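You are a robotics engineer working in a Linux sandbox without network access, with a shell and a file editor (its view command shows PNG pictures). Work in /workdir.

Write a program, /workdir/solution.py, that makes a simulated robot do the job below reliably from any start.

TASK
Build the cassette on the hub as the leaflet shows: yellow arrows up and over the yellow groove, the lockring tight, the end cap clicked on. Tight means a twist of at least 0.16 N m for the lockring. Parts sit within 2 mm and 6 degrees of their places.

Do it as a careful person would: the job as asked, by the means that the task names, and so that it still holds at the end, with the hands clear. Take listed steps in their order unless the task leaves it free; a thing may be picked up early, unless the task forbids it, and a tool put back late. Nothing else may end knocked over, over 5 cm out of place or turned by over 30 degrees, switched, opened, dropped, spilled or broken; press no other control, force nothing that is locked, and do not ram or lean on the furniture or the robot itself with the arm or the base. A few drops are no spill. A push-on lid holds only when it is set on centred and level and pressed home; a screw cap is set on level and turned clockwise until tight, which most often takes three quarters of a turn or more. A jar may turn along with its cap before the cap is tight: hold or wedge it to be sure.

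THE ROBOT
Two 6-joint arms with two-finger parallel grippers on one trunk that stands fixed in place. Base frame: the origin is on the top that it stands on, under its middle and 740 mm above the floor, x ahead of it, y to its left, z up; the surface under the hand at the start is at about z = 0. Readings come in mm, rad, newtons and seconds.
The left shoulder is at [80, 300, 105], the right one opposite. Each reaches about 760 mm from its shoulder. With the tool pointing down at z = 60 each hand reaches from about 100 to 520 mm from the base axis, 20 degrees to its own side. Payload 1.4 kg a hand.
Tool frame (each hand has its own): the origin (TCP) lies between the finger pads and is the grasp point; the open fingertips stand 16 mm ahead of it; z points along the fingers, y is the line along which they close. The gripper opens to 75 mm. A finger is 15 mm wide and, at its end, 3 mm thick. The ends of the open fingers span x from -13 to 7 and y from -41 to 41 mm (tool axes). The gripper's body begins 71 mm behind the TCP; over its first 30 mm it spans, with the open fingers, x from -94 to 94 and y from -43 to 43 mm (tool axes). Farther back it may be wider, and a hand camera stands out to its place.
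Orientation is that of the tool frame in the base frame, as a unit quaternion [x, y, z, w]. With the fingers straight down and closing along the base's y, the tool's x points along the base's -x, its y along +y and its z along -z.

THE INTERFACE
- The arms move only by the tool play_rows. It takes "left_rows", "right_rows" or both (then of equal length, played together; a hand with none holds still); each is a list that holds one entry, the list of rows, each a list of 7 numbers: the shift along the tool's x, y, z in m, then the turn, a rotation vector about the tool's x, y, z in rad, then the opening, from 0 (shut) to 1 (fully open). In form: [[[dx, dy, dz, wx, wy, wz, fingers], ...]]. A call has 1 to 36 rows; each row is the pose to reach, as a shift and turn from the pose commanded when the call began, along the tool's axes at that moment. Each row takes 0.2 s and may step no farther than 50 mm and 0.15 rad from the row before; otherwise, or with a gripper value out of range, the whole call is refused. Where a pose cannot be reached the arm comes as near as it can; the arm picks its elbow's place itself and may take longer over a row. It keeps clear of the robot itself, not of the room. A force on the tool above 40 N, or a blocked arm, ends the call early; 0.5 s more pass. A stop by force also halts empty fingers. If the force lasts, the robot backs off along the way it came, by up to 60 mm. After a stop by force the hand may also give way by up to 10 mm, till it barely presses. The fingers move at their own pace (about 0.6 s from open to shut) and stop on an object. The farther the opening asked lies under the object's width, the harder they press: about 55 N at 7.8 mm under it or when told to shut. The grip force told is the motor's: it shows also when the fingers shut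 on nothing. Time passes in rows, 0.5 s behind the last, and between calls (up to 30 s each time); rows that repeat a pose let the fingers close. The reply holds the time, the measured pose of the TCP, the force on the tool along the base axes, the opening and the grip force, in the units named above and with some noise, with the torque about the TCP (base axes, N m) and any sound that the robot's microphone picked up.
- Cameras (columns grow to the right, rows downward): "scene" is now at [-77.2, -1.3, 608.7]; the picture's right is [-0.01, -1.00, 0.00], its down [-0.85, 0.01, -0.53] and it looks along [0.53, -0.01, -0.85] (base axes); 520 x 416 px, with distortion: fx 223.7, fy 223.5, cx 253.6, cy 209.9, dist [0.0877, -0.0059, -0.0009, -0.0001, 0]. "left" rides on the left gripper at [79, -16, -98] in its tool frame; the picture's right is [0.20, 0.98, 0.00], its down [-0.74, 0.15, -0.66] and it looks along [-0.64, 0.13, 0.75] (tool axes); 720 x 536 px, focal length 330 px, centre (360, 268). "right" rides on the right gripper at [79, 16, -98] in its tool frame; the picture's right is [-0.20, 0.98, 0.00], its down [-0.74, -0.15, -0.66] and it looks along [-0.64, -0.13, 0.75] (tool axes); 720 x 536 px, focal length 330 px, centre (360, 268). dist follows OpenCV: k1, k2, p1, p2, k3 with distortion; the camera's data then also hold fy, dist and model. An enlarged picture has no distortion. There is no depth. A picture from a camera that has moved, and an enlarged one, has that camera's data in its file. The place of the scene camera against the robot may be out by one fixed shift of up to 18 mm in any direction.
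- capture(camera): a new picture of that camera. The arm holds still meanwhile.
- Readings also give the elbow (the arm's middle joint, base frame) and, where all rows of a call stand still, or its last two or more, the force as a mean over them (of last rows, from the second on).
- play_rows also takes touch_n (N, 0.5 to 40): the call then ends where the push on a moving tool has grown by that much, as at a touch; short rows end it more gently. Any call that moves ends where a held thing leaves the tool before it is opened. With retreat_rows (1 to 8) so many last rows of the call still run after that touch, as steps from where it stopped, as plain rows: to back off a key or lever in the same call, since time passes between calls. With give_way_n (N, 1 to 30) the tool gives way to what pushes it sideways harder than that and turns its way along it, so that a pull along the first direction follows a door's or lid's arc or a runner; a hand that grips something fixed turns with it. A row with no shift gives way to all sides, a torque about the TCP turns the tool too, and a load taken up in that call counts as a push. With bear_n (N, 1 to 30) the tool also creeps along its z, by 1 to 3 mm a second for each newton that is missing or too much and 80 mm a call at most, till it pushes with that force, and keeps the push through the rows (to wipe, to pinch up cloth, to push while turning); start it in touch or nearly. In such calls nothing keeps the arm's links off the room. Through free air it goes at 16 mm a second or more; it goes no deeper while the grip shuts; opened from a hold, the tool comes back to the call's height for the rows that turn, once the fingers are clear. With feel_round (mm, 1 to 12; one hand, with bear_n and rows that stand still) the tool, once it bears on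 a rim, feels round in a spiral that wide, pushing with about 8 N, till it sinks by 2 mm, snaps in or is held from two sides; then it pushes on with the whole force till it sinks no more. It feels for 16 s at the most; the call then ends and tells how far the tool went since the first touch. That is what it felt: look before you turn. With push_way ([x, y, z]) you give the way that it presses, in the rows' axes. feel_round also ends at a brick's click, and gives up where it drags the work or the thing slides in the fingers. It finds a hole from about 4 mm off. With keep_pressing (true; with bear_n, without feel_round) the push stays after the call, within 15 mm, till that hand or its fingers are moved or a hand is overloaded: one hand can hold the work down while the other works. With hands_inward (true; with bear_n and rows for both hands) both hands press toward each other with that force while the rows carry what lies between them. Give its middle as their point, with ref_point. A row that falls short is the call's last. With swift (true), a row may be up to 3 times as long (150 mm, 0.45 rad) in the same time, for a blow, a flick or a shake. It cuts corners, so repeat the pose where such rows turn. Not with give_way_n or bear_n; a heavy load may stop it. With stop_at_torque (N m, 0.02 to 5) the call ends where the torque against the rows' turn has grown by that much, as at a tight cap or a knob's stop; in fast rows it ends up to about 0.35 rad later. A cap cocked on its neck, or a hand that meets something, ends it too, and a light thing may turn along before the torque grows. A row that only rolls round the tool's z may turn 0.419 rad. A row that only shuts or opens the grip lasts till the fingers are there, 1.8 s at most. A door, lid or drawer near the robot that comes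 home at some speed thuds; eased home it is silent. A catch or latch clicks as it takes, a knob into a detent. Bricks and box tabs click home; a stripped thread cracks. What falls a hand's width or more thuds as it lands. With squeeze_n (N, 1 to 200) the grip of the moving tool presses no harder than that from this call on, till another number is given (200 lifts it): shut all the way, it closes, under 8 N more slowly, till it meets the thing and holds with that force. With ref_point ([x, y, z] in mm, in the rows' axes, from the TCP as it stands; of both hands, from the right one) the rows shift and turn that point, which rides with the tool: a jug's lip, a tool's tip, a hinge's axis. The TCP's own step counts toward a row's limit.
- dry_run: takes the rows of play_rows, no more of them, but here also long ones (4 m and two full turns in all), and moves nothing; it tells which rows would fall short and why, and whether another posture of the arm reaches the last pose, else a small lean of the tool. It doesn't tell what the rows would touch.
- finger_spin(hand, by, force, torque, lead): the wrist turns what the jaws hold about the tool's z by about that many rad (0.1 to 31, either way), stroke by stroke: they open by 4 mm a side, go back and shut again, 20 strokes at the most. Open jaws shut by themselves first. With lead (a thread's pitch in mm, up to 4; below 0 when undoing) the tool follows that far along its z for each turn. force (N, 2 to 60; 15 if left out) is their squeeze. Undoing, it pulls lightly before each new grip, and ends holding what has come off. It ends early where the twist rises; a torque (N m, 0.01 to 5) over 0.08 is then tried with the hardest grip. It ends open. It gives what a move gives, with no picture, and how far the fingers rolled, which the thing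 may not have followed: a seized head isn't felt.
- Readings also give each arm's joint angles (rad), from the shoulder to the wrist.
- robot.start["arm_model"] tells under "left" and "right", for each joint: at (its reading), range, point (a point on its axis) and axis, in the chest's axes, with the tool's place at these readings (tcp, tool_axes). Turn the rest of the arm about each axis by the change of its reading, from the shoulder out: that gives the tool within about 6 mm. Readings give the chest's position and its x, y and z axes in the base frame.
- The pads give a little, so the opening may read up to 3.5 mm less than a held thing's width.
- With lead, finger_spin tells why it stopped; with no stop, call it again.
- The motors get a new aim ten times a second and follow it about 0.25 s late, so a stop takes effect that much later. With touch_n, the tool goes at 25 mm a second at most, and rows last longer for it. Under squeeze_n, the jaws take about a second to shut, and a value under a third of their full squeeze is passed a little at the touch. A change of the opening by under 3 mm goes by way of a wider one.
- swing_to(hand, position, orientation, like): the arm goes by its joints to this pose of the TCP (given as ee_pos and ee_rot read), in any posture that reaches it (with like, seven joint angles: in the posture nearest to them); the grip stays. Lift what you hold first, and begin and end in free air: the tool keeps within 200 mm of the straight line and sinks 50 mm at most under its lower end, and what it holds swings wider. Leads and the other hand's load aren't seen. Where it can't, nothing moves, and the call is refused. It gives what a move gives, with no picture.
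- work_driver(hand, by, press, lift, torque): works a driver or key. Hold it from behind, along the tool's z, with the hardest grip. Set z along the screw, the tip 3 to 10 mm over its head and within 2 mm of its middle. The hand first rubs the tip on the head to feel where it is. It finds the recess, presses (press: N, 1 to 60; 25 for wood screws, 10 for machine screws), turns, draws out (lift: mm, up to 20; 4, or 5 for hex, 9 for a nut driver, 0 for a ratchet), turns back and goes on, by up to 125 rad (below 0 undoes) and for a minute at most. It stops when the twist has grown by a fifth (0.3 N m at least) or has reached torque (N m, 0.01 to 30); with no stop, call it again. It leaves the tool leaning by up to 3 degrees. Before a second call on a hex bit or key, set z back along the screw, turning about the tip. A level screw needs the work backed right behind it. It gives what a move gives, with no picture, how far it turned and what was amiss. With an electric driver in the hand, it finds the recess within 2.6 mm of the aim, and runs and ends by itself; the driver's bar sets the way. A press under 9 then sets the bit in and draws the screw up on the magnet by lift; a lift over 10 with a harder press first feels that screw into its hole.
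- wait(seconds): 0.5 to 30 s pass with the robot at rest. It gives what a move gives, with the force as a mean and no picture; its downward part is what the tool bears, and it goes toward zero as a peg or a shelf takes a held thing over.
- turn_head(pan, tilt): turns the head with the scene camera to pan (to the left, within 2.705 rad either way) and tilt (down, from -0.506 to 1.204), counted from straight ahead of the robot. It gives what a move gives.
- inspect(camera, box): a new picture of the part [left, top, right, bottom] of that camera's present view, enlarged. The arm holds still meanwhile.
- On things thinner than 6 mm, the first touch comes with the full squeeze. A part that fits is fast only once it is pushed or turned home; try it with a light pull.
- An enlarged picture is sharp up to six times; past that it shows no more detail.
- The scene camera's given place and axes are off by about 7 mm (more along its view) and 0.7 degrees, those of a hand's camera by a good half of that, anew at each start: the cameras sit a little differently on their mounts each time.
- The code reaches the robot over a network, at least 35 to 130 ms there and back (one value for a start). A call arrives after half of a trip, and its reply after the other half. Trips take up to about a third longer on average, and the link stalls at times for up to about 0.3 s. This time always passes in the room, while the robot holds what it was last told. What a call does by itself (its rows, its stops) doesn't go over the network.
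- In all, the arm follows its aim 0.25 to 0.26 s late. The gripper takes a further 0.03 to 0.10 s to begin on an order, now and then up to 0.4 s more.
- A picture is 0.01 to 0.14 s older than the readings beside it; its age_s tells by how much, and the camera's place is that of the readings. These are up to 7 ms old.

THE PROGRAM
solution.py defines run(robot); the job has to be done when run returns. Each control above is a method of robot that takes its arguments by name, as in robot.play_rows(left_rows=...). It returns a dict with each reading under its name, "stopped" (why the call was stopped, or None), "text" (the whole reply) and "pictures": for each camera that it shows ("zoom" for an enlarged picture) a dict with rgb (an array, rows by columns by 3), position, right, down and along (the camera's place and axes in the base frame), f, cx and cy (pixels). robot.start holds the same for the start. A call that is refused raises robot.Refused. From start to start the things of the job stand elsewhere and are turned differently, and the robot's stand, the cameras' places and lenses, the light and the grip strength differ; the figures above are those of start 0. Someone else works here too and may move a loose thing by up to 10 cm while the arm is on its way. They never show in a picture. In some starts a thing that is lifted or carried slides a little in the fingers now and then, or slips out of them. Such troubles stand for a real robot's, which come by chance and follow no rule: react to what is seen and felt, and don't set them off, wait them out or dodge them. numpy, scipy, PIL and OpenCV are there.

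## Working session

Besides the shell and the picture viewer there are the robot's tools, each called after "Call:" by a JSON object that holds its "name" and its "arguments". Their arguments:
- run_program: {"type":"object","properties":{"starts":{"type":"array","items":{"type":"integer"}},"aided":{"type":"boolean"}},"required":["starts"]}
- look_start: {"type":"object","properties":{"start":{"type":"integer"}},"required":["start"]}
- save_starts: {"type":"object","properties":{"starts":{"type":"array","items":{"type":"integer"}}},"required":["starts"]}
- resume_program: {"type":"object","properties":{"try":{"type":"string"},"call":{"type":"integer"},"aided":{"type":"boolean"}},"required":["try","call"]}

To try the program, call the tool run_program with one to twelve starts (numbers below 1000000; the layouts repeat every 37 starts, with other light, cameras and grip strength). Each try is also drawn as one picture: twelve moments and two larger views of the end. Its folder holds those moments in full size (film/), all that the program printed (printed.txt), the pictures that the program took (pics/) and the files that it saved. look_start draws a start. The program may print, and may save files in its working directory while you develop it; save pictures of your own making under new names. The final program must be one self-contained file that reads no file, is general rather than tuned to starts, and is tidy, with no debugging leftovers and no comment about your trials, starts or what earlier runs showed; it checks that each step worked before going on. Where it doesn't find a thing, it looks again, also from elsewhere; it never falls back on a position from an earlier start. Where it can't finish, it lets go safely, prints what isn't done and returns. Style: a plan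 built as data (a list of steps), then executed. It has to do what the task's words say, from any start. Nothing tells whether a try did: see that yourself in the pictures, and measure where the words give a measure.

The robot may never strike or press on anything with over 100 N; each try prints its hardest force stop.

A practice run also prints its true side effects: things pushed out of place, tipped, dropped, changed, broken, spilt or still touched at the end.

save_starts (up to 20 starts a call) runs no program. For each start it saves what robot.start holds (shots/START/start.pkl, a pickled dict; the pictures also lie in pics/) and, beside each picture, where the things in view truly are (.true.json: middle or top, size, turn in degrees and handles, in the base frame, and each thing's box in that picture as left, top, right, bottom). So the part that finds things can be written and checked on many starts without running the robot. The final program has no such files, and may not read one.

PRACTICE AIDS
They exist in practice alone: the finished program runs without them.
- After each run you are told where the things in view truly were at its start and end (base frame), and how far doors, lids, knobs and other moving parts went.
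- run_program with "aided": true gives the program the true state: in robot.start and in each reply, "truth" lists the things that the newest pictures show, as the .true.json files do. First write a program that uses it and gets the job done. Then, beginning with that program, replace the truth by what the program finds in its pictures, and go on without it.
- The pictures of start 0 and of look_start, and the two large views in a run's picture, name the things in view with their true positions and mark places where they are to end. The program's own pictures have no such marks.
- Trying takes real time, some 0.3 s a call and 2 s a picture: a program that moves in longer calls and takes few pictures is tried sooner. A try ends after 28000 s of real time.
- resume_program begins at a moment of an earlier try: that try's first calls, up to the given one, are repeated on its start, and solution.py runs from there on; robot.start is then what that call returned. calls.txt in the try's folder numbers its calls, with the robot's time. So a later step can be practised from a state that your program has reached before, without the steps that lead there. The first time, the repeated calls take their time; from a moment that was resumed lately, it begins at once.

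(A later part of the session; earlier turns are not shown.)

```bash
cd /workdir; cat src/i_handling.py; cat devlog.py x6.py
```

```text
# ------------------------------------------------------------------------------------ handling

SEAT_TURN = rz(180)


def joint_rating(first, second):
    """Ratings of all pairs; the worse of the two counts most."""
    return np.minimum(first[:, None], second) + 0.2 * (first[:, None] + second)


class Handling(Survey):
    """Takes parts and carries them."""

    def go(self, arm, goal, opening=None, ignore=()):
        """Travels, and lets the other arm make way if need be."""
        q = goal if goal.ndim == 1 else arm.solve(goal)[0]
        try:
            if self.clearance(arm, q[None], opening, ignore)[0] < min(15, self.clearance(arm, q[None], opening, ignore, [])[0]):
                raise Trouble("the other arm is in the way")
            self.route(arm, q, max(arm.width, opening or 0), ignore)
        except Trouble:
            self.other(arm).travel(RESTING)
        arm.travel(q, opening, ignore)

    # ---- choosing grips

    def rate(self, arm, poses, width, ignore, needed):
        """How good each of some ways is. A way is a column of tool poses; each row has to keep the
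        distance in needed. A way that cannot be gone gets minus infinity."""
        q, room = arm.solve(poses)
        room = room.min(0)
        able = np.flatnonzero(room > 0.05)
        rating = np.full(len(room), -np.inf)
        if len(able):
            spare = np.min([self.clearance(arm, row[able], width, ignore, []) - least for row, least in zip(q, needed)], 0)
            rating[able] = np.where(spare > 0, np.sqrt(np.minimum(room[able] / 0.4, 1)) + 0.7 * np.sqrt(np.clip(spare / 15, 0, 1)), -np.inf)
        return rating

    def rate_picks(self, arm, part, grips, here=None):
        """Ratings of grips for taking a part from where it is, or from another pose."""
        here = part.pose() if here is None else here
        poses = np.array([here @ grips.poses, here @ grips.backed_off(20), shift(0, 0, 30) @ here @ grips.poses])
        return self.rate(arm, poses, grips.opening, (part, self.holder(part)), (1.5, 8, 8)) - grips.costs

    def holder(self, part):
        return part.parent if part.parent in self.fixtures else None

    def over_hub(self, height):
        return self.hub.pose() @ shift(0, 0, height) @ SEAT_TURN

    def on_hub(self):
        return [thing for thing in self.things if self.hub in (thing, thing.parent)]

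    def rate_places(self, arm, part, grips):
        low = part.shape.entry - 7
        poses = np.array([self.over_hub(low) @ grips.poses, self.over_hub(28) @ grips.poses,
                          self.over_hub(low) @ grips.backed_off(15)])
        rating = self.rate(arm, poses, grips.opening, self.on_hub(), (5, 10, 8)) - grips.costs
        if grips.pinch:
            for height in np.linspace(self.stack_top() + 4, low, 3, endpoint=False):
                deep = self.over_hub(height) @ grips.poses
                rating -= 0.17 * np.isinf(self.rate(arm, deep[None], 6, self.on_hub() + [self.stand], (2,)))
        if part.shape.threaded:
            able = np.isfinite(rating).reshape(36, -1)
            sweep = np.cumprod([np.roll(able, k, 0) for k in range(1, 13)], 0).sum(0).ravel()
            rating = np.where(sweep > 2, 0.5 * rating + 0.08 * sweep, -np.inf)
        return rating

    def stack(self):
        return [part for part in self.parts.values() if part.parent is self.hub and not part.shape.colour]

    def stack_top(self):
        return sum(part.shape.height for part in self.stack()) - 36.2

    def choose(self, part, grips, picks, places):
        """The rating of the best grip for both taking a part and setting it on the hub, and its two
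        numbers: a round part may be set on with another turn."""
        alike = np.eye(len(picks), dtype=bool) if part.shape.teeth else grips.styles[:, None] == grips.styles
        ratings = np.where(alike, joint_rating(picks, places), -np.inf)
        return ratings.max(), *np.unravel_index(ratings.argmax(), ratings.shape)

    def meeting(self, giver, part, ours, offered, theirs, wanted):
        """The best way to pass a part to the other hand, by the ratings of the grips for each: the
        numbers of the two grips and the pose of the part, or None."""
        taker = self.other(giver)
        first, second = (np.flatnonzero(np.isfinite(rating)) for rating in (offered, wanted))
        if not len(first) or not len(second):
            return None
        (these, radii), (those, sizes) = giver.hand_balls(ours.opening), taker.hand_balls(theirs.opening)
        needed = radii + 0.035 * norm(these) + (sizes + 0.035 * norm(those))[:, None] + 1
        those = apply(theirs.poses[second], those)
        gaps = np.array([(distances(those, balls) - needed).min((1, 2)) for balls in apply(ours.poses[first], these)])
        worth = np.where(gaps > 0, joint_rating(offered[first], wanted[second]) + 0.04 * np.minimum(gaps, 12), -np.inf)
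        poses = shifts(*self.random.uniform((220, -220, 180), (420, 160, 340), (8000, 3)).T)
        poses[:, :3, :3] = Rotation.from_quat(self.random.normal(size=(len(poses), 4))).as_matrix()
        best = -np.inf, None
        for k in np.argsort(-worth - 0.2 * self.random.random(worth.shape), None)[:min(20, np.isfinite(worth).sum())]:
            i, j = first[k // len(second)], second[k % len(second)]
            able = poses[giver.solve(poses @ ours.poses[i])[1] > 0.12]
            (q, room), (p, space) = (arm.solve(np.array([able @ grip.poses, able @ grip.backed_off(20)]))
                                     for arm, grip in ((giver, ours[i]), (taker, theirs[j])))
            room = np.minimum(room.min(0), space.min(0))
            for n in np.argsort(-room)[:12]:
                rating = worth.flat[k] + np.sqrt(np.clip(room[n] / 0.4, 0, 1))
                if (room[n] > 0.12 and rating > best[0]
                        and self.clearance(giver, q[:, n], ours.opening, (part,), []).min() > 30
                        and self.clearance(taker, p[:, n], theirs.opening, (part,), []).min() > 30
                        and (self.clearance(taker, p[:, n], theirs.opening, (part,), q[:1, n]) > (2, 12)).all()):
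                    best = rating, (i, j, able[n])
        return best[1]

    def relay(self, giver, part, grips, offered, places):
        """Meetings that bring a part into a good grip for the hub. Where the hands would be in each
        other's way, they pass it to and fro, a third of a turn further each time."""
        meetings, good = [], max(rating.max() for rating in places.values()) - 0.4
        for _ in range(3 * np.isfinite(offered).any()):
            taker = self.other(giver)
            last = self.meeting(giver, part, grips, offered, grips, np.where(places[taker] > good, places[taker], -np.inf))
            if last:
                return meetings + [last]
            further = np.abs(wrap(grips.sides() - grips.sides()[offered.argmax()] - 120)) < 12
            meetings.append(self.meeting(giver, part, grips, offered, grips, np.where(further, 1.5 - grips.costs, -np.inf)))
            if not meetings[-1]:
                break
            giver, offered = taker, np.where(np.arange(len(offered)) == meetings[-1][1], 1.5, -np.inf)
        return []

    # ---- looking

    def look_round(self, arm):
        """Places a hand against the fixtures."""
        return self.fit([self.picture(arm.camera)], self.fixtures)

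    def close_up(self, arm, part):
        margin = 6 + 2 * norm(part.doubt(arm.camera)[:3])
        return self.picture(arm.camera, apply(part.pose(), (0, 0, part.shape.height / 2)), part.shape.radius + margin)

    def tinted(self, picture, part):
        """Whether a part's colour shows where the part is believed to be."""
        shape = part.shape
        body = apply(part.pose(), np.vstack([level(circle(0.85 * shape.radius, 20)[0], z * shape.height) for z in (0.5, 0.7, 0.9)]))
        body = body[~self.hidden(body, picture.camera.pose()[:3, 3], part)]
        return len(body) > 0 and picture.sample(picture.colour(shape.colour), picture.project(body)).mean() > 0.4

    def recognise(self, picture, part):
        """Fits a part to a picture if its edges and its colour are there."""
        kept = self.belief.keep()
        if self.fit([picture], list(filter(None, (part, self.holder(part)))), {part: 0.34}):
            if not part.shape.colour or self.tinted(picture, part):
                return True
        self.belief.restore(kept)
        return False

    def spot(self, arm, part):
        """Finds a part in a close picture, though it may have moved a little."""
        picture = self.close_up(arm, part)
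        for doubt in (0.2, 1.5, 4):
            part.loosen(spread(doubt, np.multiply(1.5 * doubt, (1, 1, 0.5 * bool(part.shape.teeth)))))
            if self.recognise(picture, part):
                return
        raise Missing(part)

    def read_arrow(self, picture, part):
        """Finds a sprocket and its arrow."""
        turns, middle = np.arange(-180.0, 180), part.shape.spots[0][1].mean(0)
        for _ in range(3):
            fitted = self.recognise(picture, part)
            poses = part.pose() @ rz(turns)
            hidden = self.hidden(apply(poses, middle[None])[:, 0], picture.camera.pose()[:3, 3], part)
            scores = self.scan(picture, part.shape, poses) * ~hidden
            near = wrap(turns - turns[scores.argmax()])
            if scores.max() < 0.4 or scores[np.abs(near) > 25].max() > 0.7 * scores.max():
                return False
            turn = wrap(turns[scores.argmax()] + np.average(near, weights=scores ** 4 * (np.abs(near) < 25)))
            if fitted and abs(turn) < 5:
                return True
            part.value = part.value @ rz(turn)
            part.loosen(spread(0.3, (0, 0, 3)))
        return False

    def nearer_arm(self, point):
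        return min(self.arms, key=lambda arm: norm(point[:2] - (60, -300 * arm.side)))

    def study(self, *keys):
        """Reads the arrows of some sprockets, from as few places as will do."""
        left = [self.parts[key] for key in keys]
        for attempt in range(len(left) + 3):
            middle = np.mean([part.pose()[:3, 3] for part in (left if attempt == 0 else left[:1])], 0)
            arm = self.nearer_arm(middle)
            way = left[0].pose()[:3, 2] + (-0.3, 0, 0.9) + self.random.normal(size=3) * 0.1 * min(attempt, 3)
            self.go(arm, self.viewpoint(arm, middle, 270 if attempt == 0 else 200, way), SLIT)
            self.look_round(arm)
            left = [part for part in left
                    if not (arm.camera.shows(part.pose()[:3, 3]) and self.read_arrow(self.close_up(arm, part), part))]
            if not left:
                return
        raise Trouble(f"the arrow of the {left[0].name} is not in sight")

    # ---- taking

    def grasp(self, arm, part, grip):
        """Closes on a part from a little way off."""
        self.look_round(arm)
        self.spot(arm, part)
        near = grip.backed_off(-3 if grip.pinch else 3)
        arm.glide(part.pose() @ near, 6)
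        self.spot(arm, part)
        arm.settle(part.pose() @ near, 3, 2, tries=2)
        arm.glide(part.pose() @ grip.poses, 5)
        arm.settle(part.pose() @ grip.poses, 1.6 if grip.pinch else 1.0, 1.2, tries=3)
        arm.fingers_to(0, squeeze_n=grip.squeeze)
        if abs(arm.width - grip.width + 1) > 3:
            arm.fingers_to(grip.opening)
            arm.glide(part.pose() @ grip.backed_off(20), 6)
            raise Missing(part)

    def clasp(self, arm, part, grip):
        """Lets a part ride with a hand, centred between its pads."""
        ideal, believed = inv(grip.poses), inv(arm.pose()) @ part.pose()
        turn = offset(ideal, believed)[3:] * ([0, 0, 1] if grip.pinch else [1, 1, 0])
        value = ideal @ frame(turn=turn)
        value[[0, 2], 3] = believed[[0, 2], 3]
        yaw = 2.5 * bool(part.shape.teeth)
        part.put(arm.tool, value, spread((1.5, 1.5, 0.5), (0.8, 0.8, yaw)) if grip.pinch else spread(1.0, (2.5, 2.5, yaw)))
        arm.held = part

    def approach(self, arm, part, grip, travel):
        """Goes to a little way off a grip. A hand that is to pinch first rolls aside, to see the face."""
        goal = arm.solve(part.pose() @ grip.backed_off(20))[0]
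        if grip.pinch:
            views = goal + np.outer([-0.7, -0.5, 0.5, 0.7], np.eye(6)[5])
            sight = np.abs((inv(part.pose()) @ forward(arm.side, views) @ arm.camera.value)[:, 2, 3])
            sight *= (arm.solve(forward(arm.side, views))[1] > 0.02) & (self.clearance(arm, views, grip.opening, (part,)) > 8)
            if sight.any():
                travel(arm, views[sight.argmax()], grip.opening, (part,))
                self.look_round(arm)
                self.spot(arm, part)
        travel(arm, part.pose() @ grip.backed_off(20), grip.opening, (part,))

    def take(self, arm, part, grip):
        self.approach(arm, part, grip, self.go)
        self.grasp(arm, part, grip)
        self.clasp(arm, part, grip)
        arm.glide(shift(0, 0, 30) @ arm.pose(), 6)

    def hand_over(self, giver, part, pick, place, pose):
        taker = self.other(giver)
        self.go(giver, pose @ inv(part.value))
        self.look_round(giver)
        self.spot(giver, part)
        self.approach(taker, part, place, Arm.travel)
        self.grasp(taker, part, place)
        away = giver.pose() @ inv(pick.poses) @ pick.backed_off(25)
        self.clasp(taker, part, place)
        giver.held = None
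        giver.fingers_to(pick.opening)
        giver.glide(away, 8)

    def pass_on(self, giver, part, grips, meetings):
        for pick, place, pose in meetings:
            self.hand_over(giver, part, grips[pick], grips[place], pose)
            giver = self.other(giver)
        return giver, grips[place]

    def fetch(self, part):
        """Gets a part into a hand that can set it on the hub. Returns that hand and its grip."""
        grips = placing_grips(part.shape)
        picks = {arm: self.rate_picks(arm, part, grips) for arm in self.arms}
        places = {arm: self.rate_places(arm, part, grips) for arm in self.arms}
        choices = {arm: self.choose(part, grips, picks[arm], places[arm]) for arm in self.arms}
        arm = max(self.arms, key=lambda arm: choices[arm][0] + 0.1 * arm.side)
        rating, pick, place = choices[arm]
        if rating < 0.95 and grips.pinch:
            good = max(rating.max() for rating in picks.values()) - 0.5
            relays = {giver: self.relay(giver, part, grips, np.where(picks[giver] > good, picks[giver], -np.inf), places)
                      for giver in self.arms}
            giver = min(self.arms, key=lambda arm: len(relays[arm]) or np.inf)
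            if relays[giver] and rating < 1.1 - 0.15 * len(relays[giver]):
                self.take(giver, part, grips[relays[giver][0][0]])
                return self.pass_on(giver, part, grips, relays[giver])
        if np.isinf(rating):
            raise Awkward(part)
        self.take(arm, part, grips[pick])
        part.value = part.value @ grips.poses[pick] @ inv(grips.poses[place])
        return arm, grips[place]

    def regrip(self, arm, part):
        """Mends the grip on a pinched sprocket by passing it from hand to hand."""
        grips = placing_grips(part.shape)
        misfit = norm(((grips.poses - inv(part.value)) * [40, 40, 40, 1]).reshape(-1, 16))
        places = {arm: self.rate_places(arm, part, grips) for arm in self.arms}
        meetings = self.relay(arm, part, grips, np.where(misfit == misfit.min(), 1.5, -np.inf), places)
        if not meetings:
            raise Trouble(f"the grip on the {part.name} cannot be mended")
        return self.pass_on(arm, part, grips, meetings)

    # ---- putting aside

    def room_at(self, points, part):
        """How far points are from all things but one part."""
        return np.min([block_distance(apply(inv(thing.pose()), points), np.array(thing.shape.bulk)) for thing in self.things
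                       if thing.shape.bulk and thing is not part and not thing.lost], 0)

    def free_spot(self, part):
        """A place on the table between the arms with room around it."""
        spots = level(grid(np.arange(150, 400, 10), np.arange(-240, 60, 10)), self.table.pose()[2, 3])
        room = np.minimum(self.room_at(spots, part), norm(spots[:, :2] - self.hub.pose()[:2, 3]) - 90)
        return shift(*spots[(np.minimum(room, 65) - 0.1 * norm(spots[:, :2] - (220, -100))).argmax()])

    def set_down(self, arm, part, grip, spot):
        self.go(arm, shift(0, 0, 30) @ spot @ grip.poses)
        self.look_round(arm)
        self.recognise(self.close_up(arm, part), part)
        arm.glide(shift(0, 0, 6) @ spot @ inv(part.value), 5)
        arm.settle(shift(0, 0, 4) @ spot, 2.5, 3, part.value, 2)
        arm.glide(shift(0, 0, -1) @ spot @ inv(part.value), 2)
        arm.fingers_to(grip.opening)
        arm.held = None
        part.put(self.table, inv(self.table.pose()) @ shift(*part.pose()[:2, 3], spot[2, 3]), spread((3, 3, 1), (1, 1, 0)))
        arm.glide(shift(0, 0, 10) @ arm.pose() @ shift(0, 0, -25), 6)

    def stand_up(self, part):
        """Stands a loose part upright at a free spot. If it has to be turned over, it changes hands."""
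        spot, tops, unders = self.free_spot(part), placing_grips(part.shape), underside_grips(part.shape)
        settings = {arm: self.rate_picks(arm, part, tops, spot) for arm in self.arms}
        (rating, pick, place), arm = max(((self.choose(part, tops, self.rate_picks(arm, part, tops), settings[arm]), arm)
                                          for arm in self.arms), key=lambda choice: choice[0][0])
        if np.isfinite(rating):
            self.take(arm, part, tops[pick])
            part.value = part.value @ tops.poses[pick] @ inv(tops.poses[place])
            return self.set_down(arm, part, tops[place], spot)
        offers = [(self.rate_picks(arm, part, grips), arm, grips) for arm in self.arms for grips in (unders, tops)]
        for picks, arm, grips in sorted(offers, key=lambda offer: -offer[0].max()):
            meeting = self.meeting(arm, part, grips, picks, tops, settings[self.other(arm)])
            if meeting:
                self.take(arm, part, grips[meeting[0]])
                self.hand_over(arm, part, grips[meeting[0]], tops[meeting[1]], meeting[2])
                return self.set_down(self.other(arm), part, tops[meeting[1]], spot)
        raise Trouble(f"no hand reaches the {part.name}")
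import pickle,os,time,sys
from PIL import Image
np.set_printoptions(precision=2,suppress=True,linewidth=190)
class Spy:
    def __init__(s,r,n=0): s.r=r;s.start=r.start;s.n=n;s.Refused=r.Refused;s.log=[];s.pics=[]
    def __getattr__(s,k):
        def f(**a):
            s.n+=1;t=time.time();rep=getattr(s.r,k)(**a)
            s.log.append((s.n,k,a,{x:v for x,v in rep.items() if x!='pictures'},time.time()-t))
            for p in rep.get('pictures',{}).values(): s.lastpic=(s.n,p)
            if rep.get('stopped'): note('STOPPED',k,rep['stopped'])
            if k!='inspect':
                for l in rep['text'].split('\n'):
                    if (':' not in l[:24] and 'allow a turn' not in l) or 'sound' in l or 'heard' in l: note('  text:',l[:300])
            return rep
        return f
SPY=None;LOGF=None;QUIET=True
def note(*a):
    global LOGF
    if LOGF is None: LOGF=open('dev.txt','w')
    print(SPY.n if SPY else '',*a,file=LOGF,flush=True)
class Pk(pickle.Pickler):
    def persistent_id(s,o):
        if isinstance(o,Spy): return 'ROBOT'
        if isinstance(o,type) and globals().get(o.__name__) is o and o.__module__==Spy.__module__: return o.__name__
        if isinstance(o,Picture): return 'PIC'
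class Un(pickle.Unpickler):
    def persistent_load(s,k): return SPY if k=='ROBOT' else None if k=='PIC' else globals()[k]
def dump(o,f):
    with open(f,'wb') as h: Pk(h).dump(o)
def undump(f): return Un(open(f,'rb')).load()
def overlay(pic,things,hidden):
    im=pic.rgb.copy()
    for t in things:
        s=Sight(pic,t,hidden)
        for u,v in pic.pixels(apply(s.view(),s.points)): cv2.circle(im,(int((u-.5)*16),int((v-.5)*16)),18,(0,255,0),-1,cv2.LINE_AA,4)
    return im
_fit=Cell.fit;_picture=Cell.picture
def picture(self,*a,**k):
    p=_picture(self,*a,**k);p.n=SPY.n;p.data={x:v for x,v in SPY.lastpic[1].items() if x!='rgb'};os.makedirs('raw',exist_ok=True);cv2.imwrite(f'raw/{p.n:04d}.png',p.rgb[...,::-1],[cv2.IMWRITE_PNG_COMPRESSION,1]);return p
def fit(self,pictures,things,least=None):
    t=time.time();os.makedirs('fit',exist_ok=True);tag=f'fit/{pictures[-1].n:04d}'
    while os.path.exists(tag+'.pkl'): tag+='b'
    dump((self,[(p.n,p.data,p.camera) for p in pictures],things,least),tag+'.pkl')
    cam=pictures[0].camera;before=[inv(cam.pose())@x.pose() for x in things]
    ok=_fit(self,pictures,things,least)
    note('fit',[p.camera.name+'x%.1f'%(p.focal/p.camera.focal) for p in pictures],'OK' if ok else 'REJECTED',' '.join('%s q%.2f d%.1f/%.1f'%(x.name[:9],self.quality[x],norm(offset(b,inv(cam.pose())@x.pose())[:3]),np.degrees(norm(offset(b,inv(cam.pose())@x.pose())[3:]))) for x,b in zip(things,before) if self.quality[x]),'t%.1f'%(time.time()-t))
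    Image.fromarray(np.hstack([cv2.resize(overlay(p,things,self.hidden),(720,536)) for p in pictures])).save(tag+'.jpg',quality=88)
    return ok
Cell.fit=fit;Cell.picture=picture
def spy(robot,n=0):
    global SPY
    SPY=Spy(robot,n);return SPY
def finish(): pickle.dump(SPY.log,open('calls.pkl','wb'))
def status(j):
    for a in j.arms: note(a.name,'off',np.degrees(a.tool.value[:6]),'sag',np.degrees(a.tool.value[6:12]),'rest',np.degrees(a.tool.value[12:]),'sd',np.degrees(np.sqrt(np.diag(j.belief.cover)[a.tool.rows][:6])))
    for t in j.fixtures+[j.leaflet]: note(t.name,t.pose()[:3,3],np.degrees(offset(np.eye(4),t.pose())[3:]))
def resumed(robot):
    f=open('/workdir/resume.txt').read().split()[0];spy(robot,int(f.split('ck')[-1].split('.')[0]));j=undump('/workdir/runs/'+f)
    if 'Job' in globals(): j.__class__=Job
    if 'reshape' in globals(): reshape(j)
    return j
def loadpic(run,n,d,cam):
    d=dict(d);d['rgb']=np.array(Image.open(f'/workdir/runs/{run}/raw/{n:04d}.png').convert('RGB'));p=Picture(d,cam);p.n=n;p.data=d;return p
def loadfit(run,tag):
    j,ps,th,least=undump(f'/workdir/runs/{run}/fit/{tag}.pkl');return j,[loadpic(run,*p) for p in ps],th,least
def deg(o): return np.r_[o[:3],np.degrees(o[3:])]
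def reshape(j):
    for t in j.things: t.shape.screen=getattr(t.shape,'screen',None)
    j.leaflet.shape=leaflet_shape();j.things[0].shape=post_shape()
    old=[t for t in j.things if t.name.startswith('next work')]
    for t in old: t.shape=Shape()
    old[0].shape=neighbours_shape();old[0].parent=j.stand
    if 'lockring' not in j.parts:
        for key, shape in (("lockring", lockring_shape()), ("end cap", cap_shape())):
            j.parts[key] = j.add(key, shape, j.table, np.eye(4), spread(0, 0));j.parts[key].lost = True
    j.hub.shape=freehub_shape();j.tray.shape=tray_shape();j.stand.shape=stand_shape();j.rack.shape=rack_shape()
    for k,t in j.parts.items():
        if k[0]=='s': t.shape=spacer_shape()
        elif k=='lockring': t.shape=lockring_shape()
        elif k=='end cap': t.shape=cap_shape()
        elif k[0] in '12': t.shape=sprocket_shape(int(k),SPACER if int(k)<13 else 0)
_play=Arm.play;LAG=[]
def play(self,aims,opening=None,**o):
    a0,q0=self.aim,self.tool.q;r=_play(self,aims,opening,**o);LAG.append((SPY.n,self.side,a0,q0,np.array(aims),self.tool.q,self.force,self.torque,o))
    note('   play',self.name[0],len(aims),'lag',np.degrees(np.array(aims)[-1]-self.tool.q),'F',self.force,'w',self.width,'g',self.grip,o or '',np.r_[self.cell.error(self.held)] if self.held and hasattr(self.cell,'error') and norm(self.cell.error(self.held)[0])<45 else '');return r
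Arm.play=play
def finish(): pickle.dump(SPY.log,open('calls.pkl','wb'));pickle.dump(LAG,open('lag.pkl','wb'))
def ck(j): dump(j,f'ck{SPY.n}.pkl');note('CHECKPOINT')
_watch=Stacking.watch
def watch(self,part,*a,**k):
    b=np.r_[self.error(part)];g=part.value;_watch(self,part,*a,**k)
    note('WATCH',part.name,b,'->',np.r_[self.error(part)],'dG',deg(offset(g,part.value)))
Stacking.watch=watch
def traced(cls,name,ckpt=False):
    f=getattr(cls,name)
    def g(self,*a,**k):
        if ckpt: ck(self)
        note('>>',name,*[getattr(x,'name',x if isinstance(x,str) else '') for x in a],'t',next((c[3]['clock'] for c in SPY.log[::-1] if 'clock' in c[3]),0) if SPY else 0);r=f(self,*a,**k)
        if isinstance(r,(bool,np.bool_)): note('<<',name,r)
        return r
    setattr(cls,name,g)
for c,n in((Handling,'take'),(Handling,'hand_over'),(Stacking,'bring'),(Stacking,'thread'),(Stacking,'let_down'),(Stacking,'seated'),(Finding,'find'),(Finding,'examine'),(Finding,'identify')): traced(c,n)
class Job(Finding): pass
ORDER='25 s1 23 s2 21 s3 19 s4 17 s5 15 s6 14 s7 13 12 11'.split()
def clock(): return [c[3]['clock'] for c in SPY.log if 'clock' in c[3]][-1]
traced(Handling,'stand_up');traced(Handling,'set_down');traced(Handling,'regrip')
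def run(robot):
    j=Job(spy(robot));t=time.time();k=''
    try:
        j.open_view();j.find_fixtures();j.calibrate();status(j)
        for k in('lockring','end cap'):
            ck(j);note('=====',k);p=j.parts[k]
            try:
                j.find(p)
                if norm(p.pose()[:2,3]-j.hub.pose()[:2,3])<130: j.stand_up(p)
            except Trouble as e:
                print(k,'TROUBLE',e);note('TROUBLE',e)
                if any(a.held for a in j.arms): raise
        ck(j);note('===== study');j.study('14','13','12','11');j.study('25','23','21','19','17','15')
        for k in ORDER:
            ck(j);note('=====',k);j.mount(k)
        ck(j);k='done'
    except Trouble as e: print(k,'TROUBLE',e);note('TROUBLE',e)
    finally: finish();print(k,'real',round(time.time()-t),'clock',clock())
```

```bash
cd /workdir; grep -n "===== 12" -A70 runs/022_start6/dev.txt | cut -c1-230 | head -90; ls runs/022_start6 runs/022_start1 | head -80
```

```text
771:578 ===== 12
772-578 >> take right 12-tooth sprocket  t 867.5
773-579    play r 19 lag [-0.25  0.21  0.05 -0.19 -0.36 -0.44] F [-0.4  3.5 -0.8] w 66.8 g 0.0  
774-580 fit ['rightx1.0'] OK tray q0.44 d1.4/0.2 t0.2
775-581 fit ['rightx3.7'] OK 12-tooth  q0.43 d0.3/0.1 tray q0.32 d0.1/0.1 t0.1
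776-582    play r 3 lag [-0.01  0.05  0.6  -0.44 -0.35 -0.08] F [-0.6  2.4  0.6] w 66.8 g 0.1  
777-583 fit ['rightx3.4'] OK 12-tooth  q0.48 d1.4/0.3 tray q0.38 d1.4/0.3 t0.2
778-584    play r 1 lag [ 0.05 -0.08  0.39 -0.19 -0.08  0.  ] F [-1.4  2.6 -0.9] w 66.8 g 0.1  
779-585    play r 2 lag [ 0.1   0.19  0.43 -0.42  0.26  0.24] F [-0.6 -0.4  1. ] w 66.8 g 0.1  
780-586    play r 1 lag [ 0.13  0.2   0.4  -0.34  0.48  0.39] F [-1.   0.1  0.2] w 66.8 g 0.1  
781-587    play r 1 lag [ 0.04  0.39 -0.05  0.16  0.11  0.03] F [-1.2  3.4 -1.1] w 66.8 g 0.0  
782-588    play r 2 lag [-0.01 -0.06  0.35 -0.26 -0.04 -0.14] F [-1.3  1.1  0.5] w 51.8 g 22.7 {'squeeze_n': 25} 
783-589    play r 6 lag [-0.   -0.76  0.03 -0.02  0.09 -0.06] F [ 0.  0. -1.] w 51.8 g 21.8  
784-589 >> bring right 12-tooth sprocket t 881.7
785-590    play l 1 lag [ 0.08  0.37 -0.1   0.16  0.37  0.1 ] F [-4.1  8.4 -2.5] w 8.0 g 0.1  
786-591 fit ['leftx1.0'] OK hub q0.57 d0.9/0.2 freehub q0.50 d0.7/0.2 tray q0.59 d0.9/0.2 rack q0.75 d1.0/0.2 t0.3
787-592    play r 15 lag [ 0.07 -0.4   0.12 -0.03  0.24  0.33] F [ 3.4 -2.6  2.5] w 51.8 g 22.4  [-0.74 -0.02 26.97 -0.17 -0.31  0.34]
788-593 fit ['rightx1.0'] OK hub q0.69 d0.6/0.1 freehub q0.59 d0.6/0.1 tray q0.59 d0.6/0.1 t0.3
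789-595 fit ['leftx3.9', 'rightx3.5'] OK 12-tooth  q0.54 d0.9/0.3 freehub q0.54 d0.4/0.1 t0.3
790-595 WATCH 12-tooth sprocket [-0.52  0.18 27.53 -0.16 -0.22  0.28] -> [-0.91  0.21 27.94 -0.3  -0.18  0.53] dG [-0.54  0.16  0.24 -0.14  0.    0.25]
791-595 >> thread right 12-tooth sprocket  t 886.8
792-596    play r 2 lag [ 0.1  -0.66  0.52 -0.5   0.28  0.46] F [ 0.7 -1.3  0.8] w 51.8 g 22.6  [ 0.51  0.01 19.57 -0.08 -0.34  0.09]
793-597    play r 3 lag [ 0.13 -0.2  -0.07  0.07  0.25  0.25] F [-1.8 -0.6 -2.4] w 51.8 g 22.5  [-0.03  0.05  4.76  0.06  0.46 -0.23]
794-598 fit ['leftx4.1'] OK 12-tooth  q0.55 d0.3/0.2 freehub q0.41 d0.0/0.0 t0.1
795-598 WATCH 12-tooth sprocket [-0.03  0.05  4.76  0.06  0.46 -0.23] -> [ 0.04  0.05  5.    0.12  0.58 -0.38] dG [ 0.03 -0.02  0.01  0.06  0.06 -0.08]
796-599    play r 6 lag [0.14 0.11 0.67 0.69 0.02 0.13] F [ 0.7 -0.1  2.8] w 51.8 g 23.0  [ 1.18 -0.1  -3.05 -0.07 -0.35 -0.16]
797-601 fit ['leftx4.2', 'rightx3.5'] OK 12-tooth  q0.55 d0.7/0.3 freehub q0.51 d0.1/0.0 t0.3
798-601 WATCH 12-tooth sprocket [ 1.18 -0.1  -3.05 -0.07 -0.35 -0.16] -> [ 0.69 -0.44 -2.84 -0.19 -0.31  0.12] dG [-0.27  0.11 -0.1  -0.08 -0.05  0.22]
799-602    play r 24 lag [0.   0.54 0.77 1.33 0.14 0.13] F [0.8 0.8 3.3] w 51.8 g 22.4  [ 0.34 -0.73 -3.02 -0.11 -0.11  0.25]
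800-604 fit ['leftx4.2', 'rightx3.5'] OK 12-tooth  q0.53 d0.3/0.2 freehub q0.50 d0.1/0.0 t0.4
801-604 WATCH 12-tooth sprocket [ 0.34 -0.73 -3.02 -0.11 -0.11  0.25] -> [ 0.18 -0.63 -2.93 -0.07 -0.09  0.1 ] dG [-0.13  0.09 -0.05  0.03 -0.02 -0.1 ]
802-605    play r 7 lag [ 0.41 -0.38 -0.29  0.25  0.32  0.27] F [-2.8  1.5 -3.9] w 51.8 g 22.3  [-0.39  0.84  3.47 -0.07  0.41 -0.46]
803-606    play r 1 lag [ 0.48 -0.21 -0.3   0.43  0.39  0.2 ] F [-0.4  0.6 -1.1] w 51.8 g 22.7  [-0.55  0.22  7.31  0.    0.35 -0.11]
804-608 fit ['leftx4.1', 'rightx3.5'] OK 12-tooth  q0.55 d0.3/0.2 freehub q0.45 d0.1/0.0 t0.3
805-608 WATCH 12-tooth sprocket [-0.55  0.22  7.31  0.    0.35 -0.11] -> [-0.27  0.18  7.3   0.15  0.33 -0.08] dG [ 0.22 -0.06  0.06  0.09  0.01 -0.02]
806-609    play r 6 lag [ 0.19  0.06  0.52  0.98  0.05 -0.  ] F [-0.1 -0.3  1.7] w 51.8 g 22.2  [ 0.72 -1.02 -2.76 -0.   -0.36  0.02]
807-610    play r 24 lag [0.24 0.43 0.66 1.54 0.19 0.05] F [ 0.5 -0.8  4.9] w 51.8 g 22.2  [ 0.79 -0.72 -3.06  0.03 -0.25  0.02]
808-612 fit ['leftx4.2', 'rightx3.5'] OK 12-tooth  q0.54 d0.3/0.1 freehub q0.50 d0.1/0.0 t0.3
809-612 WATCH 12-tooth sprocket [ 0.79 -0.72 -3.06  0.03 -0.25  0.02] -> [ 0.65 -0.67 -2.94 -0.05 -0.29  0.06] dG [-0.13  0.07 -0.05 -0.08 -0.05  0.03]
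810-613    play r 8 lag [ 0.34 -0.27 -0.35  0.19  0.09  0.11] F [ 0.6 -0.1 -1. ] w 51.8 g 22.3  [ 0.75  0.22  6.49  0.2  -0.12 -0.12]
811-614    play r 1 lag [ 0.13 -0.21 -0.33  0.04 -0.12 -0.  ] F [-1.6  0.5 -0.9] w 51.8 g 22.6  [ 0.44 -0.51  6.68  0.12 -0.1   0.02]
812-616 fit ['leftx4.1', 'rightx3.5'] OK 12-tooth  q0.56 d0.2/0.1 freehub q0.43 d0.0/0.0 t0.3
813-616 WATCH 12-tooth sprocket [ 0.44 -0.51  6.68  0.12 -0.1   0.02] -> [ 0.64 -0.53  6.62  0.19 -0.01 -0.05] dG [ 0.11 -0.13  0.09  0.04  0.11 -0.02]
814-617    play r 6 lag [-0.08  0.39  0.64  0.87 -0.42 -0.18] F [2.5 0.8 6. ] w 51.8 g 22.2  [-0.67 -0.45 -0.2   0.17  0.38  0.98]
815-618    play r 24 lag [ 0.12  0.46  0.58  1.28 -0.13 -0.25] F [ 0.1 -0.3  2.5] w 51.8 g 21.7  [ 0.79 -0.28 -3.19 -0.14 -0.14  0.79]
816-620 fit ['leftx4.2', 'rightx3.5'] OK 12-tooth  q0.54 d0.7/0.4 freehub q0.50 d0.1/0.0 t0.3
817-620 WATCH 12-tooth sprocket [ 0.79 -0.28 -3.19 -0.14 -0.14  0.79] -> [ 0.36 -0.54 -2.81 -0.32 -0.43  0.92] dG [-0.08  0.    0.01 -0.19 -0.39  0.08]
818-621    play r 8 lag [ 0.14 -0.17 -0.58  0.36  0.11 -0.04] F [-0.3 -0.1 -0.8] w 51.8 g 22.4  [-0.42 -1.29  5.93 -0.19 -0.18  0.15]
819-622    play r 1 lag [-0.23 -0.43 -0.06  0.08  0.08 -0.05] F [ 1.9 -0.4  1.9] w 51.8 g 22.3  [-1.33 -1.27  8.05  0.02 -0.01  0.35]
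820-624 fit ['leftx4.1', 'rightx3.5'] OK 12-tooth  q0.57 d0.5/0.2 freehub q0.40 d0.0/0.0 t0.3
821-624 WATCH 12-tooth sprocket [-1.33 -1.27  8.05  0.02 -0.01  0.35] -> [-0.78 -1.06  7.99  0.01  0.02  0.2 ] dG [ 0.13 -0.08  0.08 -0.03  0.11 -0.03]
822-625    play r 1 lag [-0.01 -0.63  0.29 -0.16  0.19  0.05] F [0.1 0.5 2.1] w 51.8 g 22.1  [-0.38  0.45  6.56 -0.07 -0.08 -0.02]
823-626    play r 1 lag [-0.21 -0.53  0.23 -0.28  0.18  0.09] F [-2.1 -0.1 -2.2] w 51.8 g 22.2  [ 0.4  -0.87  5.14 -0.03 -0.12  0.23]
824-627 fit ['leftx4.1'] OK 12-tooth  q0.53 d0.4/0.2 freehub q0.41 d0.2/0.0 t0.2
825-627 WATCH 12-tooth sprocket [ 0.4  -0.87  5.14 -0.03 -0.12  0.23] -> [ 0.59 -1.13  5.15 -0.16 -0.19  0.11] dG [ 0.1  -0.15  0.03 -0.11 -0.05 -0.12]
826-628    play r 6 lag [0.1  0.48 0.83 0.82 0.24 0.11] F [ 0.9 -0.1  4.2] w 51.8 g 22.2  [ 0.31  0.66 -0.42 -0.    0.7  -1.2 ]
827-629    play r 24 lag [-0.18  0.69  0.95  2.39  0.07 -0.01] F [-0.6 -0.2  2.7] w 51.8 g 22.6  [-3.53  1.56 -0.32  0.45  1.43 -1.15]
828-630    play r 7 lag [ 0.05 -0.23 -0.22  0.13 -0.04 -0.1 ] F [-0.4  0.6 -1.8] w 51.8 g 21.9  [ 1.1   0.5   4.2   0.01  0.03 -0.38]
829-631    play r 1 lag [ 0.13 -0.11 -0.15  0.2  -0.2  -0.  ] F [-0.4 -0.1 -2.5] w 51.8 g 22.6  [-0.11  1.02  7.52  0.25  0.19 -0.07]
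830-633 fit ['leftx4.1', 'rightx3.5'] OK 12-tooth  q0.55 d0.5/3.2 freehub q0.40 d0.1/0.0 t0.3
831-633 WATCH 12-tooth sprocket [-0.11  1.02  7.52  0.25  0.19 -0.07] -> [-0.28  0.61  7.66 -1.33 -2.59  0.1 ] dG [ 0.05  0.17 -0.07 -1.49 -2.85  0.09]
832-634    play r 1 lag [ 0.46 -0.54  0.36 -0.32  0.33  0.16] F [1.6 0.3 1.1] w 51.8 g 22.4  [-0.03  0.04  5.96 -0.96 -1.24  0.11]
833-635    play r 1 lag [ 0.3  -0.2  -0.12  0.03  0.23  0.14] F [ 0.9 -0.5  0.8] w 51.8 g 22.4  [ 0.29 -0.45  4.15 -0.2  -0.25  0.13]
834-636 fit ['leftx4.1'] OK 12-tooth  q0.52 d0.5/0.2 freehub q0.39 d0.0/0.0 t0.1
835-636 WATCH 12-tooth sprocket [ 0.29 -0.45  4.15 -0.2  -0.25  0.13] -> [ 0.1  -0.81  4.44 -0.26 -0.33  0.29] dG [ 0.   -0.12  0.09 -0.02 -0.14  0.12]
836-637    play r 6 lag [0.04 0.18 0.69 0.81 0.07 0.09] F [ 2.7 -1.1  4.6] w 51.8 g 22.1  [ 0.62 -1.5  -2.61 -0.11 -0.24  0.23]
837-638    play r 24 lag [0.43 0.51 0.86 1.61 0.38 0.07] F [-1.2  1.4  5.3] w 51.8 g 22.6  [ 0.7  -0.29 -3.01 -0.27 -0.05 -0.08]
838-640 fit ['leftx4.2', 'rightx3.5'] OK 12-tooth  q0.55 d0.8/0.1 freehub q0.47 d0.3/0.0 t0.3
839-640 WATCH 12-tooth sprocket [ 0.7  -0.29 -3.01 -0.27 -0.05 -0.08] -> [ 0.19 -0.22 -2.7  -0.21  0.06 -0.05] dG [-0.22  0.3  -0.23 -0.01  0.01 -0.07]
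840-641    play r 8 lag [ 0.17 -0.36 -0.2   0.15  0.05  0.05] F [-1.1  0.4 -1.9] w 51.8 g 22.0  [-0.72 -0.56  3.64 -0.12 -0.4   0.26]
841-642    play r 1 lag [ 0.07 -0.38 -0.29  0.21  0.11  0.06] F [-1.   0.2 -4.2] w 51.8 g 22.2  [-0.13 -0.62  5.96 -0.05 -0.04  0.15]
runs/022_start1:
calls.pkl
calls.txt
ck107.pkl
ck130.pkl
ck174.pkl
ck196.pkl
ck227.pkl
ck260.pkl
ck286.pkl
ck309.pkl
ck336.pkl
ck363.pkl
ck388.pkl
ck39.pkl
ck412.pkl
ck446.pkl
ck45.pkl
ck470.pkl
ck498.pkl
ck52.pkl
ck526.pkl
ck71.pkl
dev.txt
film
film.png
fit
lag.pkl
pics
printed.txt
raw
solution.py

runs/022_start6:
calls.pkl
calls.txt
ck129.pkl
ck156.pkl
ck214.pkl
ck237.pkl
ck280.pkl
ck307.pkl
ck346.pkl
ck372.pkl
ck40.pkl
ck415.pkl
ck443.pkl
ck46.pkl
ck484.pkl
ck507.pkl
ck529.pkl
ck556.pkl
ck56.pkl
ck578.pkl
ck70.pkl
dev.txt
film
film.png
fit
lag.pkl
pics
printed.txt
raw
solution.py
```

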